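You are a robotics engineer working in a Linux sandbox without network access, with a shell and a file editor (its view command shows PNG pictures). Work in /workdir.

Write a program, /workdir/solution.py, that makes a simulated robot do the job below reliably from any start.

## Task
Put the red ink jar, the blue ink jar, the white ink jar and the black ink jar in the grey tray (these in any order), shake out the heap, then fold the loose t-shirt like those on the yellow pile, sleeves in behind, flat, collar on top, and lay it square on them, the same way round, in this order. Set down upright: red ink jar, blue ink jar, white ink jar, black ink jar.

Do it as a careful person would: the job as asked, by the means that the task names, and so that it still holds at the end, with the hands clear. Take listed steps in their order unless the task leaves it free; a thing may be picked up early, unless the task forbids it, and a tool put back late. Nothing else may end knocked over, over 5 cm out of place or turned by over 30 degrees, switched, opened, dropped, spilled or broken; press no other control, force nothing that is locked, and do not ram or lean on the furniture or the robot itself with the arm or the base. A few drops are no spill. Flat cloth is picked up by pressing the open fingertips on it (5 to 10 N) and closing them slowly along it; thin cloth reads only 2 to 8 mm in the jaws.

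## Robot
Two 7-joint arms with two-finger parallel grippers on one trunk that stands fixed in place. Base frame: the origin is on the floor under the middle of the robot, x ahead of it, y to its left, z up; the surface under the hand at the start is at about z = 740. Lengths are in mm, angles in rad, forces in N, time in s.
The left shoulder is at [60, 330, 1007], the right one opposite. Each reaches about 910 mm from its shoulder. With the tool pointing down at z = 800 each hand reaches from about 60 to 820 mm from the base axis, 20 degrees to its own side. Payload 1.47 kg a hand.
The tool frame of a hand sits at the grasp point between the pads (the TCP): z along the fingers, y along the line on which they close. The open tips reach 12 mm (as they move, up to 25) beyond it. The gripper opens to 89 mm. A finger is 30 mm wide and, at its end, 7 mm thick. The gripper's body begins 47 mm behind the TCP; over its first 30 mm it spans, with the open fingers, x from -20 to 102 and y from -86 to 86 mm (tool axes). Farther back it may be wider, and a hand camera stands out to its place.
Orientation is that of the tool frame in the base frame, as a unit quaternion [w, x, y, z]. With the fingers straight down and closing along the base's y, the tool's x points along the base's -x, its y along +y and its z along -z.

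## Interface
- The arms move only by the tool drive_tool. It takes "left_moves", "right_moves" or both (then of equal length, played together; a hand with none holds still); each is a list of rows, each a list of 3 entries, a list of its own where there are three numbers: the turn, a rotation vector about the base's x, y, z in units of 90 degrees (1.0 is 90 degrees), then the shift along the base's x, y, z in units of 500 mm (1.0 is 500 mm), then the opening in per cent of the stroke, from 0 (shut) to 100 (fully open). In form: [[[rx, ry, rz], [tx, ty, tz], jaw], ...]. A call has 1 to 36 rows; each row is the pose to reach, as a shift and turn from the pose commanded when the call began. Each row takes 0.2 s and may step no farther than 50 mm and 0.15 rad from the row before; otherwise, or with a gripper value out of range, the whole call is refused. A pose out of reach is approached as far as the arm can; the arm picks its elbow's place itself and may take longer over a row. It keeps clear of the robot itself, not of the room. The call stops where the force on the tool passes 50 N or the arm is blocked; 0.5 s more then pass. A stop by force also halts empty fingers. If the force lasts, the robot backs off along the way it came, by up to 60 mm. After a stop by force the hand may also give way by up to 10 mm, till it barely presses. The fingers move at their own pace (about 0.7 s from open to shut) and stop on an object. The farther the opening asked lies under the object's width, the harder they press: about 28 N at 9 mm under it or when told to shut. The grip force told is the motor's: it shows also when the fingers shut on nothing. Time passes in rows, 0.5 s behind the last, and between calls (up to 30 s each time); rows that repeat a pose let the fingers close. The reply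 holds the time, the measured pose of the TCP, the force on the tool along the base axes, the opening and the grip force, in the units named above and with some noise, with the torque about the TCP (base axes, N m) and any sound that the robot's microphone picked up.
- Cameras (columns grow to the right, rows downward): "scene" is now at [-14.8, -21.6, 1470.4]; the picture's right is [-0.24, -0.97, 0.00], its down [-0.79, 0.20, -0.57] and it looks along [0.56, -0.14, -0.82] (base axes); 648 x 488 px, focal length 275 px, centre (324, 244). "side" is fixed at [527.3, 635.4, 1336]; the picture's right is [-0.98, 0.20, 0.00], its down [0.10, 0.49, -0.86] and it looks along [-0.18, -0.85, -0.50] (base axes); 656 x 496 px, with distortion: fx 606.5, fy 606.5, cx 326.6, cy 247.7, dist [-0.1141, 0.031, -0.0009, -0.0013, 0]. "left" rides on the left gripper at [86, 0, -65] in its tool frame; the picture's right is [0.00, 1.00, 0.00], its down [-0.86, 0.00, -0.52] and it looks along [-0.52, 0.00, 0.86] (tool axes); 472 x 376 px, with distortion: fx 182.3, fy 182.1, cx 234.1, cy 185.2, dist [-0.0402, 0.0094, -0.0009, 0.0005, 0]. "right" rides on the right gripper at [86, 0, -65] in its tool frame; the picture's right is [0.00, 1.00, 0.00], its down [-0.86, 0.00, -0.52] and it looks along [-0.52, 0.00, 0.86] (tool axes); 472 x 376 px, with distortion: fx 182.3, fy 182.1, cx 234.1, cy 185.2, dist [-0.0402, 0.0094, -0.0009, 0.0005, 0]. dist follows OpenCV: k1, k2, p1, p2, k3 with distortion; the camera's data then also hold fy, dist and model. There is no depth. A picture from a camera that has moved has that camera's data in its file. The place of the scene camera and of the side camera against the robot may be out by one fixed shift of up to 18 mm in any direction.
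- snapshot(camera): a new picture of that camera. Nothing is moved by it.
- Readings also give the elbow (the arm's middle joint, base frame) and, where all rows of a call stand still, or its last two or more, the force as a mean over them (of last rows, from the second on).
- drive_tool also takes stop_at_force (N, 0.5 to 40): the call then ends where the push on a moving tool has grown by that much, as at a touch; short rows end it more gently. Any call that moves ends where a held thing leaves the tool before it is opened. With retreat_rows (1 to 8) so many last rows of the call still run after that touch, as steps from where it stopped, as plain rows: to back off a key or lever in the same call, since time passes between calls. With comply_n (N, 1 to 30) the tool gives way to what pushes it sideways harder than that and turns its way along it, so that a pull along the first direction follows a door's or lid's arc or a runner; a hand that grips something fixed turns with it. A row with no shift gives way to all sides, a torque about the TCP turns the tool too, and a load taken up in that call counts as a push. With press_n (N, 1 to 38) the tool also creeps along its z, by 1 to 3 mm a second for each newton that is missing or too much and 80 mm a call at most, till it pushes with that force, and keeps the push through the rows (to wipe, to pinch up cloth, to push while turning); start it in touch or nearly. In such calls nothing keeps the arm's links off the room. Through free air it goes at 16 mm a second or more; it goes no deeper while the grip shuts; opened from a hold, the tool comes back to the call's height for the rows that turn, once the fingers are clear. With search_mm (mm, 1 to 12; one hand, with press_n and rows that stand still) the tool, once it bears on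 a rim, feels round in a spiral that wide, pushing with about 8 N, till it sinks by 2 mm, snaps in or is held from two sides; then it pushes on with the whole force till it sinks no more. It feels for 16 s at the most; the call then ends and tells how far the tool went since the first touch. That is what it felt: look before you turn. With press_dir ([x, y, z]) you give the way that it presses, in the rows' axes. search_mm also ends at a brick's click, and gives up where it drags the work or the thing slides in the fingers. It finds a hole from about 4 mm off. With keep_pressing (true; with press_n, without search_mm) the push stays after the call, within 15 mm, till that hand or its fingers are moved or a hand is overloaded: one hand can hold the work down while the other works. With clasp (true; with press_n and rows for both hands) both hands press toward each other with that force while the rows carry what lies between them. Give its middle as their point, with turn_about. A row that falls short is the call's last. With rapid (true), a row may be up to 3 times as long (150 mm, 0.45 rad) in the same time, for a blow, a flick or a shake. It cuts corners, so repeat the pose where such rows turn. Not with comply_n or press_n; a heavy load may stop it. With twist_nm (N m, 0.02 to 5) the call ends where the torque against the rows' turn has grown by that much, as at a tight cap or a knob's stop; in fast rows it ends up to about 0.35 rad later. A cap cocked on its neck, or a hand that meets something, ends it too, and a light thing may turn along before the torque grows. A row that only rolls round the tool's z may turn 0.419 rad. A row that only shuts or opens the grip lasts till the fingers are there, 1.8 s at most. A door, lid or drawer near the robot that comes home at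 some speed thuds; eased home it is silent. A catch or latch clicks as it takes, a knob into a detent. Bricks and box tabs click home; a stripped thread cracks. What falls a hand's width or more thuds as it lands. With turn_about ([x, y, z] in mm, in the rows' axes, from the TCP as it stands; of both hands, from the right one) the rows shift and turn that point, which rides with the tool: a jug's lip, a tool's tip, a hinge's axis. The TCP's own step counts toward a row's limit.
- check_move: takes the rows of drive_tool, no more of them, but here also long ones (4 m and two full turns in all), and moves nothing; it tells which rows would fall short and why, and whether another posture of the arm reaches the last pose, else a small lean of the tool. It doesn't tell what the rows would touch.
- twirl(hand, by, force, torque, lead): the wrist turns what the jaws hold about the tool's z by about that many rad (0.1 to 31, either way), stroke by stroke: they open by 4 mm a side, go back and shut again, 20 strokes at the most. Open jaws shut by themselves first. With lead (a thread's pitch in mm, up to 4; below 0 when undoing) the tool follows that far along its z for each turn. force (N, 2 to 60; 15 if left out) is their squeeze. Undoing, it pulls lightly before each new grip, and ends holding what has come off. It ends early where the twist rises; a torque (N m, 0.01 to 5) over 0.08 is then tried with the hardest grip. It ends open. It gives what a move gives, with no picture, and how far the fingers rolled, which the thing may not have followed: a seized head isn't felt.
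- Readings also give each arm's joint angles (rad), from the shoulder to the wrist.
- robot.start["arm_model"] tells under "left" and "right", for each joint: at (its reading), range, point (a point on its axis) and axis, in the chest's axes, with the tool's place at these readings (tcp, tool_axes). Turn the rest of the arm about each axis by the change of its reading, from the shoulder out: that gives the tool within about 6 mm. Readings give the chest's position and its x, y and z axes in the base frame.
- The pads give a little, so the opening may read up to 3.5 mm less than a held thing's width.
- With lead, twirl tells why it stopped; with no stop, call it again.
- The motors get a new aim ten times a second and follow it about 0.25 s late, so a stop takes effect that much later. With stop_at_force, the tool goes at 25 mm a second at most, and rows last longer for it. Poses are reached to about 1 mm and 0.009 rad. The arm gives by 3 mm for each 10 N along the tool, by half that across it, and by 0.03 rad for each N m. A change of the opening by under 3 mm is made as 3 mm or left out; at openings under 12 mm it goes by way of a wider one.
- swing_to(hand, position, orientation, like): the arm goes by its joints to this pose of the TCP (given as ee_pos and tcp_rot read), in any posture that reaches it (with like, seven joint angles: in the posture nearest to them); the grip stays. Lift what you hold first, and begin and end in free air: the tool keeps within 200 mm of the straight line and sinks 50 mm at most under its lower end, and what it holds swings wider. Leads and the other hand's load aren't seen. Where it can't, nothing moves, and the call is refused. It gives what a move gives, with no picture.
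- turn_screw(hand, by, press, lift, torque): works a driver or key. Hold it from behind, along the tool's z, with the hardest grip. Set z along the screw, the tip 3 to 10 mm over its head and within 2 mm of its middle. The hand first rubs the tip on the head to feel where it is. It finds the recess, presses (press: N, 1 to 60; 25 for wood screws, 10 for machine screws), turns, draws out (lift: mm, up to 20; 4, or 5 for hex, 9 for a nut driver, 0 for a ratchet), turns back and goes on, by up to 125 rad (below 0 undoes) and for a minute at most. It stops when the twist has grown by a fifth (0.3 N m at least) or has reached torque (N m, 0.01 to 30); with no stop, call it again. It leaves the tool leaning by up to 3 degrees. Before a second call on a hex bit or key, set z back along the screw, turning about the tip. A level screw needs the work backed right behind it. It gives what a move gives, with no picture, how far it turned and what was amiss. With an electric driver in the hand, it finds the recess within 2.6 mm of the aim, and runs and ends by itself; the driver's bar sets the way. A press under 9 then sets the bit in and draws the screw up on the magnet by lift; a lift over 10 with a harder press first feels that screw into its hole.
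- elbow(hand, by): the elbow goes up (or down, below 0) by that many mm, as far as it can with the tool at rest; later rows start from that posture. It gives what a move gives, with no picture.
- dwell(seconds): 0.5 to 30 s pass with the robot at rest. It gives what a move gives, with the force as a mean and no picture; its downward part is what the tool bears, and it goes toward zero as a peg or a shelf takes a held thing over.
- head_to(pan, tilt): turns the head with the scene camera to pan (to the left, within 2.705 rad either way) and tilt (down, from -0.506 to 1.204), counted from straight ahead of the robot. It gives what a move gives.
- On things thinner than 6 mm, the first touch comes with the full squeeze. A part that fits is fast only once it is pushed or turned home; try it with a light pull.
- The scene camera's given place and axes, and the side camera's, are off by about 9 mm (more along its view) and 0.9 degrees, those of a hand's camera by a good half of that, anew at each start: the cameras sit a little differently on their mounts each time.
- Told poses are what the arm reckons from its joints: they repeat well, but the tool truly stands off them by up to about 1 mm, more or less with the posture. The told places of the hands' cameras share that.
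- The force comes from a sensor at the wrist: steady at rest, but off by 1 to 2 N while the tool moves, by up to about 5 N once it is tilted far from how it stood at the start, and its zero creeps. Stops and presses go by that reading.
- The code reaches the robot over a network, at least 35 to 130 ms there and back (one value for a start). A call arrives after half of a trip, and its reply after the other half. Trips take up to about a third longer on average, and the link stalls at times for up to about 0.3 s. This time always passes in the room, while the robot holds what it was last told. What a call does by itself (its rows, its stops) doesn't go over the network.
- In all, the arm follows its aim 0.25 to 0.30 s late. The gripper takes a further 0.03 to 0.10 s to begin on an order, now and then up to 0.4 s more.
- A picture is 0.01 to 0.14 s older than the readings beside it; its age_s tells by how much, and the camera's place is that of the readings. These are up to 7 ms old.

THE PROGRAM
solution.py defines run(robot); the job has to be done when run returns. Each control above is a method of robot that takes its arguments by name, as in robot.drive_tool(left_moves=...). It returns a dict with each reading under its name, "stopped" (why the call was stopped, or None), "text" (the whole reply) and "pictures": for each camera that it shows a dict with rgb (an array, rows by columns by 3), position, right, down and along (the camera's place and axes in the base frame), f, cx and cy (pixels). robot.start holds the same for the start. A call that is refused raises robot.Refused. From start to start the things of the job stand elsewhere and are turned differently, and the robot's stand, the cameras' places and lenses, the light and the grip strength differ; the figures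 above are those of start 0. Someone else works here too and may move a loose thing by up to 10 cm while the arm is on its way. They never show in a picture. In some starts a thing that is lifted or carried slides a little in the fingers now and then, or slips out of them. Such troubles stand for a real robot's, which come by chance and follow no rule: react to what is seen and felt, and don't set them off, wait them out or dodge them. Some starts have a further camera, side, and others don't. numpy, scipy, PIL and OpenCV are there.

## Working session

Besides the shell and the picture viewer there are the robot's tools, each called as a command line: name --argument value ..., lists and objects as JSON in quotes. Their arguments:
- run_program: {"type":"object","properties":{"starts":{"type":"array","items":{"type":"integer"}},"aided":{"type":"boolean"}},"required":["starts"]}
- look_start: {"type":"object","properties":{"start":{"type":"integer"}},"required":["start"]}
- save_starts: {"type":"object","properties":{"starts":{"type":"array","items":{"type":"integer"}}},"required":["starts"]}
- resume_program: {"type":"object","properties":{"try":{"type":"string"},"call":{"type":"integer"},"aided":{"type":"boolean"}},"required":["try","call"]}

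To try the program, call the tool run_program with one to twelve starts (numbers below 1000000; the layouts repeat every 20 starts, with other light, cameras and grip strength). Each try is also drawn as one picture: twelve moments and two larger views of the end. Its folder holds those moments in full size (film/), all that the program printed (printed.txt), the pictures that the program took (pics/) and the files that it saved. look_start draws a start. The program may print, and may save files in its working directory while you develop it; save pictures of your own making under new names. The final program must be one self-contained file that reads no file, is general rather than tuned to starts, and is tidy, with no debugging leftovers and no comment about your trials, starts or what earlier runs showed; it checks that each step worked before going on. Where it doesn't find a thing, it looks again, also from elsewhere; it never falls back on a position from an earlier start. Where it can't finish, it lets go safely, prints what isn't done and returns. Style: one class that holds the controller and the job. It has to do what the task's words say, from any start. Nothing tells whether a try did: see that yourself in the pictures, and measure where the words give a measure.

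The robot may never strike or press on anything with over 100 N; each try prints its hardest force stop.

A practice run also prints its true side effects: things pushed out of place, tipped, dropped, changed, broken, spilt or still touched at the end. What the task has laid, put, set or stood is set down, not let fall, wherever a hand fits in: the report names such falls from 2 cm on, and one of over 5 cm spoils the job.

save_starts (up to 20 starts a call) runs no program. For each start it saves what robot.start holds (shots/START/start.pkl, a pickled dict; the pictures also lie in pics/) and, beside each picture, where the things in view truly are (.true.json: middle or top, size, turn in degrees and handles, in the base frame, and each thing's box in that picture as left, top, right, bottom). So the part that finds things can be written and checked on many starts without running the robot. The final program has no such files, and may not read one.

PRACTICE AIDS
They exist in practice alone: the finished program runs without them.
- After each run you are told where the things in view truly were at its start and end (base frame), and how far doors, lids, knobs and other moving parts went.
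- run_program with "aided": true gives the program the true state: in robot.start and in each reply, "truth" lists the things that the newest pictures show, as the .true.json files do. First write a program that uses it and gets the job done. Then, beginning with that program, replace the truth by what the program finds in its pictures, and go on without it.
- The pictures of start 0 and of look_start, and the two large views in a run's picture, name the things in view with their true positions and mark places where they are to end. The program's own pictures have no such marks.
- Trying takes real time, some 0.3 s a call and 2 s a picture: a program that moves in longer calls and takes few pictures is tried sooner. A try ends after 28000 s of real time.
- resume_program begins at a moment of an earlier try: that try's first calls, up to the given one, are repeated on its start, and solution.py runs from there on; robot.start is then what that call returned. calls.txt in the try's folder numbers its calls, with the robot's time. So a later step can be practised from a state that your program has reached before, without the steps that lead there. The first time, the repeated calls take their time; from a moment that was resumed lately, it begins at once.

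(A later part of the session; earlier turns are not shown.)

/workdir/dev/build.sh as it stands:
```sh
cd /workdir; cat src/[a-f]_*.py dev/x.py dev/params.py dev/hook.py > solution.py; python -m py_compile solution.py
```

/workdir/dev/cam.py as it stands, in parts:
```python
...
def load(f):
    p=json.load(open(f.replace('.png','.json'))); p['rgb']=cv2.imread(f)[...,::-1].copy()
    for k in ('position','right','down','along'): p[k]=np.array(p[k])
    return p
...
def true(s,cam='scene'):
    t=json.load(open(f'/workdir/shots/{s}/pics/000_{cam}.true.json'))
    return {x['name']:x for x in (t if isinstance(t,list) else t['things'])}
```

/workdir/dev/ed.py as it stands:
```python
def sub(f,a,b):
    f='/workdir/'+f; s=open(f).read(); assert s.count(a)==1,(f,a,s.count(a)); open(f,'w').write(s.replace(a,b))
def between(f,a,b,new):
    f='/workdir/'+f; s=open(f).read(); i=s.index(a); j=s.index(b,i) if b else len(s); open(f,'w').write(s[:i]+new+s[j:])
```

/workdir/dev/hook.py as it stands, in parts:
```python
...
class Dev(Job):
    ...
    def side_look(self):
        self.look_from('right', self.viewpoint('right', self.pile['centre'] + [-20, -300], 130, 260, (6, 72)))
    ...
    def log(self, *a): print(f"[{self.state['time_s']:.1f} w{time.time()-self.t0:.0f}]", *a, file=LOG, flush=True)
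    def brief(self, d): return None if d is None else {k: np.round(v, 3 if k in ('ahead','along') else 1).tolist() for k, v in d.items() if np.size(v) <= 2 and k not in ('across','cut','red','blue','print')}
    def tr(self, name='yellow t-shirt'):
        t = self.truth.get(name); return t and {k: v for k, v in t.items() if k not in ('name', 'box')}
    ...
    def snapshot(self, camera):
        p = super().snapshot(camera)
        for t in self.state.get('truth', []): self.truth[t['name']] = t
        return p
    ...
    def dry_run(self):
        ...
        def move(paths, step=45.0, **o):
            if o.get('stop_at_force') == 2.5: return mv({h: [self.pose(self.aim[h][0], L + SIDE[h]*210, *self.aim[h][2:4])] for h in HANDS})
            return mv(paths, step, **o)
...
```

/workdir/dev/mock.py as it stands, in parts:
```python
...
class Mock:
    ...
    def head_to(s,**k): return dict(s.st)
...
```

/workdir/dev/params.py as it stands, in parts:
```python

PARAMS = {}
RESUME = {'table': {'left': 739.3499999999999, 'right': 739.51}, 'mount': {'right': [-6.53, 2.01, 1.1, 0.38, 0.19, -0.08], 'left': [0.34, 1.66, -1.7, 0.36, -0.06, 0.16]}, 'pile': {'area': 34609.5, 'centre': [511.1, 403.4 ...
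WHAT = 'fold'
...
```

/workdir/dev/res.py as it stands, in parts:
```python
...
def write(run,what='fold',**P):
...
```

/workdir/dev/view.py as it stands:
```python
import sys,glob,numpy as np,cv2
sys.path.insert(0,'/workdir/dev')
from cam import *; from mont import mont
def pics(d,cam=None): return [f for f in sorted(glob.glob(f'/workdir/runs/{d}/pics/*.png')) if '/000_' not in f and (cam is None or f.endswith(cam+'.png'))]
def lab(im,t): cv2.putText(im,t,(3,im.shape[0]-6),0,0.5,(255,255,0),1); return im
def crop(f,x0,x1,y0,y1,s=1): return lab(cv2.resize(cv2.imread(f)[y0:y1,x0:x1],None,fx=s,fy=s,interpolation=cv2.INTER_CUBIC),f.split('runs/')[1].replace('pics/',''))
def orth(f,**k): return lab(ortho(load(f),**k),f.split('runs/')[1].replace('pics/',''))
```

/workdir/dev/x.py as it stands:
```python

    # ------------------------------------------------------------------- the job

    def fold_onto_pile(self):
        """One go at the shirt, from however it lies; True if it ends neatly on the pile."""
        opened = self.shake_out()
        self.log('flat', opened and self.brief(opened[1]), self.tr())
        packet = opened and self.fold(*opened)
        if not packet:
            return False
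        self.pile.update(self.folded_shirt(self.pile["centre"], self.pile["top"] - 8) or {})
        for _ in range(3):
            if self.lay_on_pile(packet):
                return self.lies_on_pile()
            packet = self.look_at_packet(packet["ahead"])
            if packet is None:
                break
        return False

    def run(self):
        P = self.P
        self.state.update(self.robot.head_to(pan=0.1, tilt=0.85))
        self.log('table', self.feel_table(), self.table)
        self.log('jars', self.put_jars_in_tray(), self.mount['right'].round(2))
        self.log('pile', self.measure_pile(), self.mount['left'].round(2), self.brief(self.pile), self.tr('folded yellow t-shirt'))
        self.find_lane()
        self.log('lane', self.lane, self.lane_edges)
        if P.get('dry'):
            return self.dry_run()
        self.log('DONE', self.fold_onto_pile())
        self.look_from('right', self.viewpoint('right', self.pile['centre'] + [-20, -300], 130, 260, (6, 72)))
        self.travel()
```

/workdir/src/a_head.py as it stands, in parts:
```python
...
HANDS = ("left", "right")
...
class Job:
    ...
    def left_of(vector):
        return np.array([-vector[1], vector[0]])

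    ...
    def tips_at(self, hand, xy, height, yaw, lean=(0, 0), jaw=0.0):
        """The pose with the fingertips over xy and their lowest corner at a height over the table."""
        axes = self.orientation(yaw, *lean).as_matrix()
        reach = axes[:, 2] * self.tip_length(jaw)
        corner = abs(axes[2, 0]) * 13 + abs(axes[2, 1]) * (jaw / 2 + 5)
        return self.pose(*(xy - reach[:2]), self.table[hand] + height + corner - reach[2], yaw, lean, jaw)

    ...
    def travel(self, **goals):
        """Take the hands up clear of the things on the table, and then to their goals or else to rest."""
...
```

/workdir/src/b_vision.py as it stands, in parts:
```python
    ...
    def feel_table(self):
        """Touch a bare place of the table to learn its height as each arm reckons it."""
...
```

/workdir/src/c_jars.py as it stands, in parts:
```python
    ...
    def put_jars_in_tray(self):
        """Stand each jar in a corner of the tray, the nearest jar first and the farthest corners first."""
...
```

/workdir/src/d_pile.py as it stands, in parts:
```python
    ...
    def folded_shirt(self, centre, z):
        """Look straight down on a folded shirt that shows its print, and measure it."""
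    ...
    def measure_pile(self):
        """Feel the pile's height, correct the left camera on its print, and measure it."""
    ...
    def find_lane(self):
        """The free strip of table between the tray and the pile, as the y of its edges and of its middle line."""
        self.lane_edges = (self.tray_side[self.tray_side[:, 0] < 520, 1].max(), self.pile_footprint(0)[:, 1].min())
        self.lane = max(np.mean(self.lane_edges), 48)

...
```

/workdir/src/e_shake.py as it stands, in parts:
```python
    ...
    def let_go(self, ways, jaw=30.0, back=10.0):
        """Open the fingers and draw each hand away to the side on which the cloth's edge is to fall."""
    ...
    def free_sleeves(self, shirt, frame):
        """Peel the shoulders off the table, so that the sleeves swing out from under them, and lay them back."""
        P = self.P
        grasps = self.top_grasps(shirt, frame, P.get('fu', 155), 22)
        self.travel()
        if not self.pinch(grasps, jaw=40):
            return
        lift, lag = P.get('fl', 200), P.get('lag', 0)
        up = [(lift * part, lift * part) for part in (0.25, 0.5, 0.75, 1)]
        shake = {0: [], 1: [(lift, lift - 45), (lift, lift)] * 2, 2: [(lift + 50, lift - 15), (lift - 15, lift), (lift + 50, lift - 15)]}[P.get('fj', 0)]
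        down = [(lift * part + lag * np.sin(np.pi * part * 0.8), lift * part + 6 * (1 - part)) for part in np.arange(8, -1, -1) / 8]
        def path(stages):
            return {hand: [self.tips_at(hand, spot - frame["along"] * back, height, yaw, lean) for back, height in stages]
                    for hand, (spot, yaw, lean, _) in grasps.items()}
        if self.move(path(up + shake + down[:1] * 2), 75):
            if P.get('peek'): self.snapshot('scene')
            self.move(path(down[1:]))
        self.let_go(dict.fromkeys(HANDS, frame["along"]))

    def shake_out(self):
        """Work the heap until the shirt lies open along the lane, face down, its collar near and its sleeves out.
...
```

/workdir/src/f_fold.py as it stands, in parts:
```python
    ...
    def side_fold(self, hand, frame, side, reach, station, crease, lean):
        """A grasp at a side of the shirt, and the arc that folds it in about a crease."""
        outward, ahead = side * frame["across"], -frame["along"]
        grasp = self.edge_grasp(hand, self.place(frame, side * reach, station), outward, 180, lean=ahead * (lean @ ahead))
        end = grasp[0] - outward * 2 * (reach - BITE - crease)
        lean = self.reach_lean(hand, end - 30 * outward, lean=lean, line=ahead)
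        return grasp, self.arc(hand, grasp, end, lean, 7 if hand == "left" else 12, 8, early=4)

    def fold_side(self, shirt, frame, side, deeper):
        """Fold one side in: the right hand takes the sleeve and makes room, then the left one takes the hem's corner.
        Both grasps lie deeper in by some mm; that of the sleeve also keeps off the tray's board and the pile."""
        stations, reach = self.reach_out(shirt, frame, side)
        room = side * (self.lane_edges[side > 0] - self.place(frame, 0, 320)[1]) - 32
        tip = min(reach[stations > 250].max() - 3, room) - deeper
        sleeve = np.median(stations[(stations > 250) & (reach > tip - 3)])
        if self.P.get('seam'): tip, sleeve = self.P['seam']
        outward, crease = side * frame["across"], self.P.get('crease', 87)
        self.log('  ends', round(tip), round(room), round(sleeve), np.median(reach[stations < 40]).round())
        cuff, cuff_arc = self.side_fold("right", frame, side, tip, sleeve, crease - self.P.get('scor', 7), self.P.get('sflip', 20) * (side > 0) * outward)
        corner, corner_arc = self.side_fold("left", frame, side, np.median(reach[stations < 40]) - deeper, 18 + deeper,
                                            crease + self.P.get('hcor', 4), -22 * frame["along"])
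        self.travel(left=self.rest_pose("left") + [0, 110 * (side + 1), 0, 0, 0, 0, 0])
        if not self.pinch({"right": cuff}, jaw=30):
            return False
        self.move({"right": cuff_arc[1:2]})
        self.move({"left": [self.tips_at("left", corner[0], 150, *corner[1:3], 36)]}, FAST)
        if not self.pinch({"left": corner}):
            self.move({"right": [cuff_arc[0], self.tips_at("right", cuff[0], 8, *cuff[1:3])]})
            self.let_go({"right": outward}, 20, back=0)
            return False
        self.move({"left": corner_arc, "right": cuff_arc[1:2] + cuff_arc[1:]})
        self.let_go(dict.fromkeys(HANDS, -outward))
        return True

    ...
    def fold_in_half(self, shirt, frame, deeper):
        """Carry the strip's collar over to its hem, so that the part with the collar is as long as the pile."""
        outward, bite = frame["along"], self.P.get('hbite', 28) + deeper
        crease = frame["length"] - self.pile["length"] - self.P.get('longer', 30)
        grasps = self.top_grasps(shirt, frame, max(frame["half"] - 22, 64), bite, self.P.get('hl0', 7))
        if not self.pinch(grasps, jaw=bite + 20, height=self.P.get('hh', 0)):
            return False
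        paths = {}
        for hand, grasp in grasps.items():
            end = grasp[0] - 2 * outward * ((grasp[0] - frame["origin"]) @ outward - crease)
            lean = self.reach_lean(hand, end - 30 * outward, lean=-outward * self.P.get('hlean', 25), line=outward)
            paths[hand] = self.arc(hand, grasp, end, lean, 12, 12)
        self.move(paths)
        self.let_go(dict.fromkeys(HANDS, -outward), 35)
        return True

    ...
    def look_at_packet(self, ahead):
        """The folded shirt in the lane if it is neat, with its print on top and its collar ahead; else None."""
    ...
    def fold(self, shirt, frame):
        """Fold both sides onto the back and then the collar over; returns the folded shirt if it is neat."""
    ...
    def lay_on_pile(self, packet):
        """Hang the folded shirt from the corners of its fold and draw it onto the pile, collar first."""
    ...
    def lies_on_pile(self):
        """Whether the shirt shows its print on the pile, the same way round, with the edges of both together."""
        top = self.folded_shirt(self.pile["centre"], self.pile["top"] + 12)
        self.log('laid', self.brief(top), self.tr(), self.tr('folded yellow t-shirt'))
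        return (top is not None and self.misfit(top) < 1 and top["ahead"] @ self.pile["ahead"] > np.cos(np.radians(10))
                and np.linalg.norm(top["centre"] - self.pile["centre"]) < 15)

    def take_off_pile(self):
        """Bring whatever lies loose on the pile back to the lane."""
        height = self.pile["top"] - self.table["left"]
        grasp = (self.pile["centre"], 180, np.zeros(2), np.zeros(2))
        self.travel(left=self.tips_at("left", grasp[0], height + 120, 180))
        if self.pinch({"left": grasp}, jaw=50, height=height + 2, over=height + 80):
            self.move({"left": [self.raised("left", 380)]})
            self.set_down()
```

View /tmp/a.png

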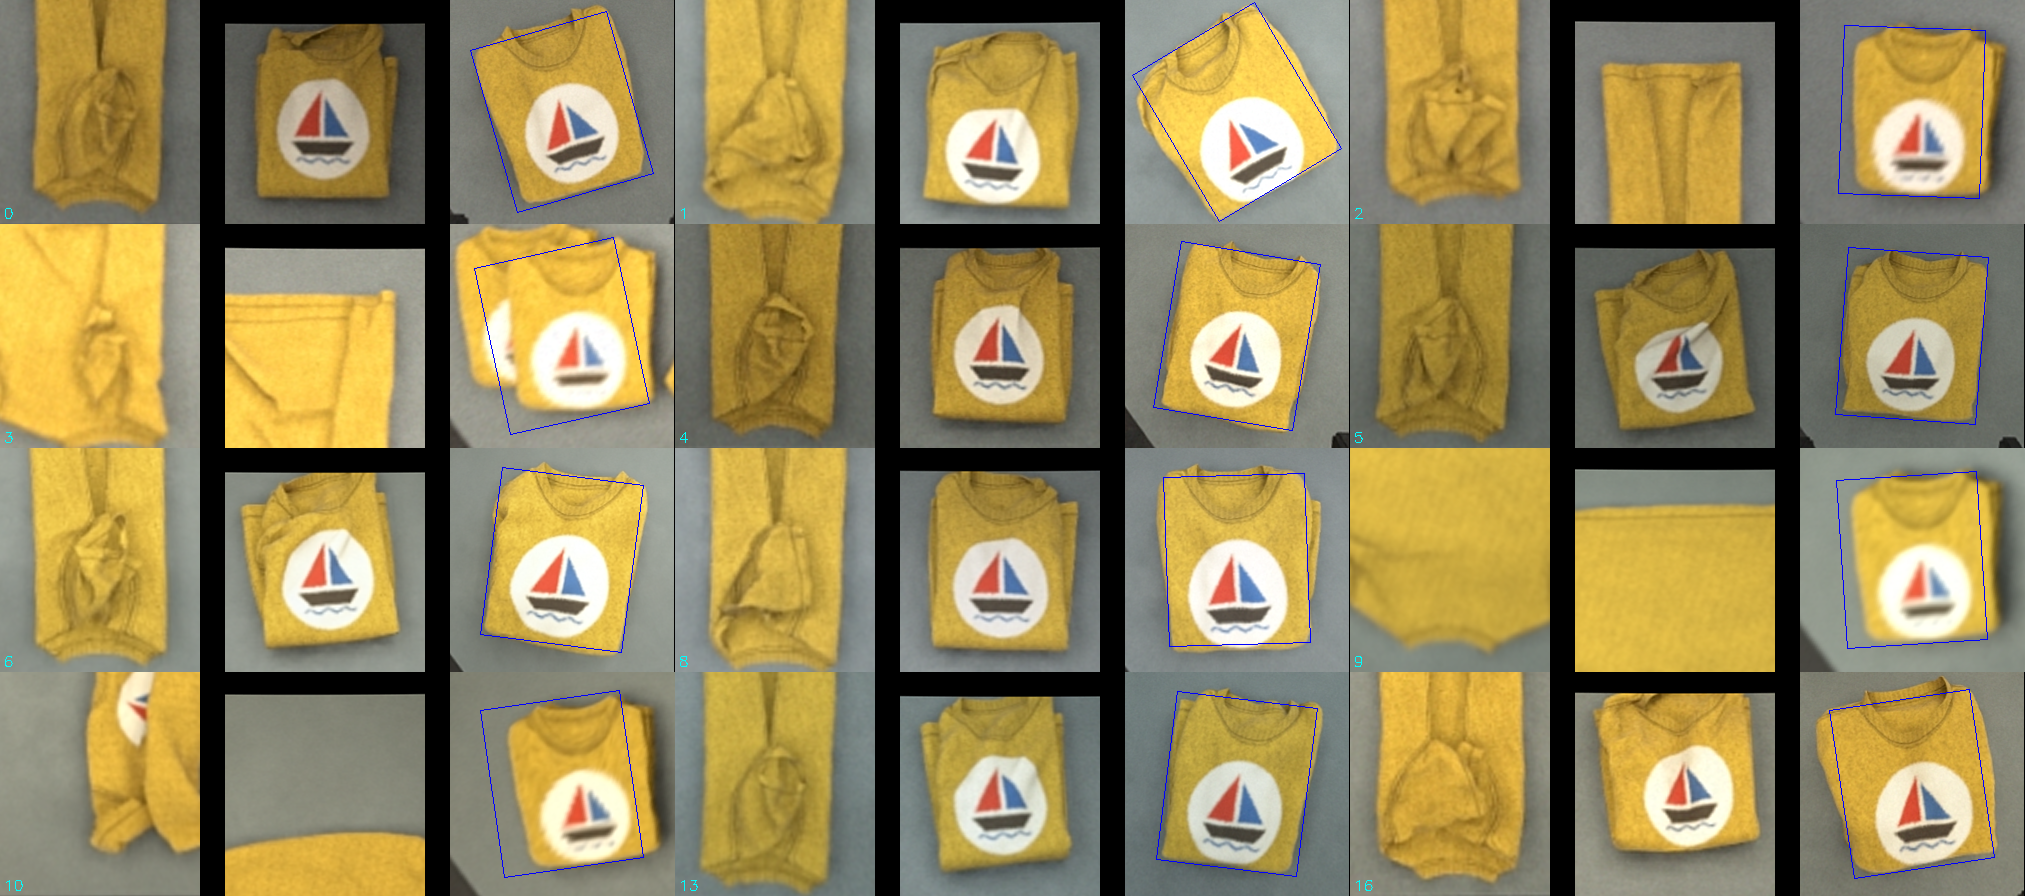

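```bash
cd /workdir && cat dev/ed.py && cat dev/t_mock.py && cat dev/mock.py | head -40 && cat dev/seq.py && tail -5 runs/013_start22/calls.txt | cut -c1-200; grep -n "shirt" shots/0/pics/000_scene.true.json | head; python - <<'E'
import json
for t in json.load(open('/workdir/shots/0/pics/000_scene.true.json')) if isinstance(json.load(open('/workdir/shots/0/pics/000_scene.true.json')),list) else json.load(open('/workdir/shots/0/pics/000_scene.true.json')).get('things',[]):
    print({k:v for k,v in t.items() if k!='box'})
E
```

```text
def sub(f,a,b):
    f='/workdir/'+f; s=open(f).read(); assert s.count(a)==1,(f,a,s.count(a)); open(f,'w').write(s.replace(a,b))
def between(f,a,b,new):
    f='/workdir/'+f; s=open(f).read(); i=s.index(a); j=s.index(b,i) if b else len(s); open(f,'w').write(s[:i]+new+s[j:])
import sys; sys.path.insert(0,'/workdir/dev')
from mock import *
for d,c,a in (('A',(505,425),3),('B',(519,421),29),('B',(497,436),-11)):
    J=solution.Dev(Mock(0)); J.P={'dry':d}; J.lane=60; J.lane_edges=(-190,310); J.travel()
    J.pile=dict(centre=np.array(c,float),ahead=J.heading(a),top=780,length=206,width=177)
    J.dry_run(); print(d,J.state['time_s'])
import sys; sys.path.insert(0,'/workdir/dev'); sys.path.insert(0,'/workdir')
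import numpy as np, os
from view import *
from scipy.spatial.transform import Rotation as Rot
os.makedirs('/tmp/mock',exist_ok=True); os.chdir('/tmp/mock')
import solution
class Mock:
    class Refused(Exception): pass
    def __init__(s,k=0):
        s.start=start(k); s.st=dict(s.start); s.t=0; s.pics=[]; s.cloth=3.0
    def drive_tool(s,left_moves=None,right_moves=None,rapid=False,**kw):
        for h,m in (('left',left_moves),('right',right_moves)):
            if m is None: continue
            assert 1<=len(m)<=36
            p0=np.array(s.st[h+'_ee_pos'],float); w,x,y,z=s.st[h+'_tcp_rot']; r0=Rot.from_quat([x,y,z,w]); pp,rp=p0,r0
            for r,t,j in m:
                p=p0+np.array(t)*500; R=Rot.from_rotvec(np.array(r)*np.pi/2)*r0
                assert np.linalg.norm(p-pp)<=(150 if rapid else 50) and (R*rp.inv()).magnitude()<=(.45 if rapid else .15),(h,p-pp,(R*rp.inv()).magnitude())
                fz=R.apply([0,0,1]); w_=p-fz*247-[60,330 if h=='left' else -330,1007]; d=np.hypot(w_@fz,np.linalg.norm(np.cross(w_,fz))-76)
                if d>s.worst: print('   far',h,p.round(),round(d))
                pp,rp=p,R
            x,y,z,w=rp.as_quat(); s.st[h+'_ee_pos']=pp; s.st[h+'_tcp_rot']=[w,x,y,z]; s.st[h+'_opening']=max(j*.89,s.cloth)
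        s.st['time_s']+=0.2*len(left_moves or right_moves)+0.6
        return dict(s.st,stopped=None)
    worst=642
    def snapshot(s,camera): return dict(s.st,pictures={camera:s.pics.pop(0) if s.pics else s.start['pictures'][camera]})
    def swing_to(s,hand,position,orientation,like):
        s.st[hand+'_ee_pos']=np.array(position); s.st[hand+'_tcp_rot']=orientation; s.st['time_s']+=2; s.st['text']=''
        if s.verbose: print('   swing',hand,np.round(position),np.round(like,2))
        return dict(s.st,stopped=None)
    verbose=False
    def elbow(s,**k): return dict(s.st)
    def head_to(s,**k): return dict(s.st)
def P(p): return dict(p,mount=np.zeros(6),free=np.ones(p['rgb'].shape[:2],np.uint8))
import sys; sys.path.insert(0,'/workdir/dev')
from view import *
def views(r):
    fs=[f for f in pics(r,'left') if load(f)['position'][2]>1230]
    out=[]
    for f in fs:
        p=load(f)['position']
        if abs(p[0]-550)<12: out.append(f)
    return out
def show(runs,first=1,cols=7,res=2.5,out='/tmp/a.png'):
    ims=[]
    for r in runs:
        row=[lab(ortho(load(f),xr=(270,810),yr=(-230,340),res=res),r[4:]+' '+f.split('/')[-1][:3]) for f in views(r)[first:][:cols]]
        ims+=row+[np.zeros((10,10,3),np.uint8)]*(cols-len(row))
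    mont(ims,out,cols)
if __name__=='__main__': show([f'{sys.argv[1]}_start{s}' for s in sys.argv[3:]],int(sys.argv[2]))
243 382.5 s drive_tool
244 382.6 s snapshot
245 383.4 s drive_tool
246 387.1 s swing_to
247 388.1 s drive_tool
1:{"time_s": 0.0, "things": [{"name": "red ink jar", "centre": [425.0, -236.0, 774.0], "size": [42.0, 42.0, 51.0], "yaw": -179.0, "tilt": 0, "foot_top_z": [749.0, 800.0], "box": [345, 235, 360, 255]}, {"name": "jar tray", "top": [556.0, -273.0, 753.0], "size": [144.0, 144.0], "yaw": -89.0}, {"name": "blue ink jar", "centre": [427.0, -316.0, 774.0], "size": [42.0, 42.0, 51.0], "yaw": -139.0, "tilt": 0, "foot_top_z": [749.0, 800.0], "box": [369, 230, 385, 249]}, {"name": "white ink jar", "centre": [353.0, -237.0, 774.0], "size": [42.0, 42.0, 51.0], "yaw": -99.0, "tilt": 0, "foot_top_z": [749.0, 800.0], "box": [352, 254, 368, 274]}, {"name": "black ink jar", "centre": [355.0, -317.0, 774.0], "size": [42.0, 42.0, 51.0], "yaw": -59.0, "tilt": 0, "foot_top_z": [749.0, 800.0], "box": [377, 248, 394, 269]}, {"name": "yellow t-shirt", "centre": [539.0, 93.0, 772.0], "corners": [[438.0, 144.0, 744.0], [587.0, -24.0, 748.0], [638.0, 49.0, 742.0], [468.0, 193.0, 744.0]], "top_z": 851.0, "own_corners": [[460.0, 89.0, 741.0], [532.0, 97.0, 741.0], [588.0, -5.0, 741.0], [484.0, 170.0, 741.0]], "lies_open": 0.21, "neck": [623.0, 71.0, 745.0], "box": [211, 211, 277, 271]}, {"name": "jar board", "centre": [476.0, -275.0, 744.0], "size": [160.0, 320.0, 9.0], "yaw": -89.0, "tilt": 0, "foot_top_z": [740.0, 749.0], "box": [322, 204, 400, 284]}, {"name": "grey tray", "centre": [556.0, -273.0, 761.0], "size": [150.0, 150.0, 25.0], "yaw": -89.0, "tilt": 0, "foot_top_z": [749.0, 774.0], "box": [325, 194, 379, 237]}]}
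{'name': 'red ink jar', 'centre': [425.0, -236.0, 774.0], 'size': [42.0, 42.0, 51.0], 'yaw': -179.0, 'tilt': 0, 'foot_top_z': [749.0, 800.0]}
{'name': 'jar tray', 'top': [556.0, -273.0, 753.0], 'size': [144.0, 144.0], 'yaw': -89.0}
{'name': 'blue ink jar', 'centre': [427.0, -316.0, 774.0], 'size': [42.0, 42.0, 51.0], 'yaw': -139.0, 'tilt': 0, 'foot_top_z': [749.0, 800.0]}
{'name': 'white ink jar', 'centre': [353.0, -237.0, 774.0], 'size': [42.0, 42.0, 51.0], 'yaw': -99.0, 'tilt': 0, 'foot_top_z': [749.0, 800.0]}
{'name': 'black ink jar', 'centre': [355.0, -317.0, 774.0], 'size': [42.0, 42.0, 51.0], 'yaw': -59.0, 'tilt': 0, 'foot_top_z': [749.0, 800.0]}
{'name': 'yellow t-shirt', 'centre': [539.0, 93.0, 772.0], 'corners': [[438.0, 144.0, 744.0], [587.0, -24.0, 748.0], [638.0, 49.0, 742.0], [468.0, 193.0, 744.0]], 'top_z': 851.0, 'own_corners': [[460.0, 89.0, 741.0], [532.0, 97.0, 741.0], [588.0, -5.0, 741.0], [484.0, 170.0, 741.0]], 'lies_open': 0.21, 'neck': [623.0, 71.0, 745.0]}
{'name': 'jar board', 'centre': [476.0, -275.0, 744.0], 'size': [160.0, 320.0, 9.0], 'yaw': -89.0, 'tilt': 0, 'foot_top_z': [740.0, 749.0]}
{'name': 'grey tray', 'centre': [556.0, -273.0, 761.0], 'size': [150.0, 150.0, 25.0], 'yaw': -89.0, 'tilt': 0, 'foot_top_z': [749.0, 774.0]}
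```

```bash
cd /workdir && for r in 012 013; do for d in runs/${r}_start*; do echo -n "$(basename $d): "; grep -E "\] +(flat|sleeves|hem|half|laid) " $d/log.txt | grep -oE "\] +[a-z]+|lies_open': [0-9.]+" | sed -e "s/lies_open'://" -e 's/\] *//' | tr '\n' ' '; echo; done; done; grep "\] laid" runs/013_start22/log.txt | cut -c1-1200
```

```text
012_start0: hem  0.21 hem  0.61 hem  0.94 flat  0.94 half  0.27 laid  0.27 
012_start1: hem  0.21 hem  0.68 hem  0.89 flat  0.89 half  0.26 laid  0.27 
012_start10: hem  0.21 hem  0.2 hem  0.49 hem  0.35 hem  0.84 hem  0.84 hem  0.84 hem  0.54 hem  0.35 hem  0.55 
012_start13: hem  0.2 hem  0.55 hem  0.62 hem  0.94 flat  0.94 half  0.25 laid  0.25 
012_start16: hem  0.21 hem  0.67 hem  0.89 flat  0.89 half  0.27 laid  0.28 
012_start2: hem  0.21 hem  0.63 hem  0.92 flat  0.92 
012_start3: hem  0.21 hem  0.67 hem  0.95 flat  0.95 
012_start4: hem  0.2 hem  0.45 hem  0.61 hem  0.93 flat  0.93 half  0.27 laid  0.28 
012_start5: hem  0.21 hem  0.62 hem  0.95 flat  0.95 half  0.26 laid  0.27 
012_start6: hem  0.2 hem  0.44 hem  0.64 hem  0.94 flat  0.94 half  0.26 laid  0.27 
012_start8: hem  0.21 hem  0.68 hem  0.84 hem  0.9 hem  0.93 flat  0.93 half  0.26 laid  0.27 
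012_start9: hem  0.2 hem  0.47 hem  0.61 hem  0.91 flat  0.91 
013_start20: hem  0.21 hem  0.61 hem  0.93 sleeves  0.93 hem  0.94 sleeves  0.94 hem  0.95 sleeves  0.95 flat  0.95 half  0.26 laid  0.27 
013_start22: hem  0.21 hem  0.62 hem  0.94 sleeves  0.94 hem  0.94 sleeves  0.94 flat  0.94 half  0.27 laid  0.29 
013_start23: hem  0.21 hem  0.6 hem  0.93 sleeves  0.93 hem  0.92 sleeves  0.92 flat  0.92 half  0.28 laid  0.28 
013_start24: hem  0.2 hem  0.45 hem  0.6 hem  0.93 sleeves  0.93 hem  0.94 sleeves  0.94 flat  0.94 half  0.26 laid  0.28 
013_start25: hem  0.21 hem  0.29 hem  0.33 hem  0.68 hem  0.45 hem  0.63 hem  0.92 sleeves  0.92 hem  0.94 sleeves  0.94 hem  0.92 sleeves  0.92 flat  0.92 half  0.27 laid  0.3 
013_start27: hem  0.2 hem  0.43 hem  0.61 hem  0.94 sleeves  0.94 hem  0.94 sleeves  0.94 flat  0.94 half  0.25 laid  0.27 
013_start29: hem  0.2 hem  0.42 hem  0.58 hem  0.95 sleeves  0.95 hem  0.95 sleeves  0.95 hem  0.94 sleeves  0.94 flat  0.94 half  0.27 laid  0.27 
013_start30: hem  0.21 hem  0.61 hem  0.94 sleeves  0.94 hem  0.94 sleeves  0.94 flat  0.94 half  0.27 laid  0.28 
013_start31: hem  0.2 hem  0.44 hem  0.6 hem  0.94 sleeves  0.94 hem  0.95 sleeves  0.95 hem  0.94 sleeves  0.94 flat  0.94 half  0.27 laid  0.29 
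013_start34: hem  0.2 hem  0.46 hem  0.59 hem  0.94 sleeves  0.94 hem  0.92 sleeves  0.92 hem  0.89 sleeves  0.89 flat  0.89 half  0.28 laid  0.29 
013_start36: hem  0.21 hem  0.61 hem  0.94 sleeves  0.94 hem  0.95 sleeves  0.95 hem  0.94 sleeves  0.94 flat  0.94 half  0.27 laid  0.28 
013_start38: hem  0.21 hem  0.62 hem  0.92 sleeves  0.92 hem  0.94 sleeves  0.94 flat  0.94 half  0.27 laid  0.28 
[374.8 w2168] laid {'area': 41493.4, 'centre': [518.3, 407.1], 'ahead': [1.0, 0.0], 'width': 189.0, 'length': 227.7} {'centre': [511.0, 408.0, 795.0], 'corners': [[414.0, 491.0, 793.0], [412.0, 322.0, 803.0], [621.0, 306.0, 785.0], [613.0, 513.0, 782.0]], 'top_z': 818.0, 'own_corners': [[590.0, 437.0, 788.0], [571.0, 381.0, 794.0], [550.0, 442.0, 806.0], [559.0, 408.0, 787.0]], 'lies_open': 0.29, 'neck': [632.0, 392.0, 778.0]} {'centre': [521.0, 403.0, 750.0], 'size': [189.0, 229.0, 21.0], 'yaw': -95.0, 'tilt': 0, 'foot_top_z': [738.0, 762.0]}
```

```bash
cd /workdir && cp -r src old/src014 && python - <<'E'
import sys; sys.path.insert(0,'dev')
from ed import *
between('src/f_fold.py','        room = side *','        corner, corner_arc',
'''        shoulder = min(np.median(reach[np.abs(stations - self.P.get('arm', 322)) < 16]), self.P.get('tip', 178)) - deeper
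        outward, crease = side * frame["across"], self.P.get('crease', 86)
        self.log('  ends', round(shoulder), round(reach[stations > 250].max()), np.median(reach[stations < 40]).round())
        cuff, cuff_arc = self.side_fold("right", frame, side, shoulder, self.P.get('arm', 322), crease - self.P.get('scor', 2), np.zeros(2))
''')
sub('src/f_fold.py',"self.P.get('hcor', 4)","self.P.get('hcor', 1)")
sub('src/f_fold.py',"self.P.get('longer', 30)","self.P.get('longer', 20)")
sub('src/f_fold.py','''        self.move(paths)
        self.let_go(dict.fromkeys(HANDS, -outward), 35)''','''        if self.P.get('peek'):
            self.move({hand: path[:3] for hand, path in paths.items()})
            self.log('  peek', [self.snapshot(c)['age_s'] for c in HANDS])
            paths = {hand: path[3:] for hand, path in paths.items()}
        self.move(paths)
        self.let_go(dict.fromkeys(HANDS, -outward), 35)''')
sub('src/f_fold.py',"jaw=50, height=height + 2,","jaw=50, height=height + 5,")
sub('src/e_shake.py',"for part in np.arange(8, -1, -1) / 8]","for part in np.arange(8, -1, -1) / 8]\n        down[-2:] = [(down[-2][0] - 6, down[-2][1]), (-10, 3)]")
open('dev/x.py','w').write('''
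    # ------------------------------------------------------------------- the job

    def fold_onto_pile(self):
        """One go at the shirt, from however it lies; True if it ends neatly on the pile."""
        opened = self.shake_out()
        self.log('flat', opened and self.brief(opened[1]), self.tr())
        packet = opened and self.fold(*opened)
        if not packet:
            return False
        self.pile.update(self.folded_shirt(self.pile["centre"], self.pile["top"] - 8) or {})
        for _ in range(3):
            if self.lay_on_pile(packet):
                return self.lies_on_pile()
            packet = self.look_at_packet(packet["ahead"])
            if packet is None:
                break
        return False

    def run(self):
        P = self.P
        self.state.update(self.robot.head_to(pan=0.1, tilt=0.85))
        self.log('table', self.feel_table(), self.table)
        self.log('jars', self.put_jars_in_tray(), self.mount['right'].round(2))
        self.log('pile', self.measure_pile(), self.mount['left'].round(2), self.brief(self.pile), self.tr('folded yellow t-shirt'))
        self.find_lane()
        self.log('lane', self.lane, self.lane_edges)
        if P.get('dry'):
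            return self.dry_run()
        self.log('DONE', self.fold_onto_pile())
        self.side_look()
        if P.get('pat') and self.tr()['centre'][2] > 780:
            for d in ((30, 0), (30, 40), (30, -40), (-20, 0)):
                xy = self.pile['centre'] + self.pile['ahead'] * d[0] + self.left_of(self.pile['ahead']) * d[1]
                self.travel(left=self.tips_at('left', xy, 130, 180))
                self.move({'left': [self.tips_at('left', xy, z, 180) for z in (80, 60, 50, 50, 60, 130)]})
            self.log('PAT'); self.lies_on_pile()
        if P.get('again') is not None:
            self.P = P['again']
            self.log('AGAIN', self.P)
            if self.tr()['centre'][2] > 780: self.take_off_pile()
            self.log('DONE', self.fold_onto_pile())
            self.side_look()
        self.travel()
''')
A=dict(peels=0,peek=1,neat=3,tol=45); B=dict(peels=1,neat=3,tol=45)
V=[dict(A,pat=1,again=dict(B)), dict(A,again=dict(A,ex=(0,0),arm=335)), dict(B,peek=1,pat=1,again=dict(A,peek=0,tip=170,ex=(0,0)))]
L=[0,1,2,4,5,6,8,9,12,13,15,19]
open('dev/params.py','w').write('\nPARAMS = '+repr({k:V[i%3] for i,k in enumerate(L)})+'\n')
E
sh dev/build.sh && python dev/t_mock.py | grep -v far; tail -3 /tmp/mock/log.txt | cut -c1-200
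```

```text
A 146.00000000000006
B 148.00000000000006
B 147.60000000000008
[140.4 w0]     swing ok l [470, 340, 1000, 180, 0, 0] 0.0 2.0 [138, 278, 1289] [0.4, 0.1, 0.3, 1.5, -0.0, 1.5, -2.4] 
[142.4 w0]     swing ok r [472, 154, 900, 260, 6, 62] 0.0 2.0 [17, -177, 1259] [-1.1, -0.7, 0.8, 2.2, 0.5, 1.5, 2.7] 
[146.6 w0]     swing ok r [470, -250, 1000, 180, 0, 0] 0.0 2.0 [17, -177, 1259] [-1.1, -0.7, 0.8, 2.2, 0.5, 1.5, 2.7] 
```

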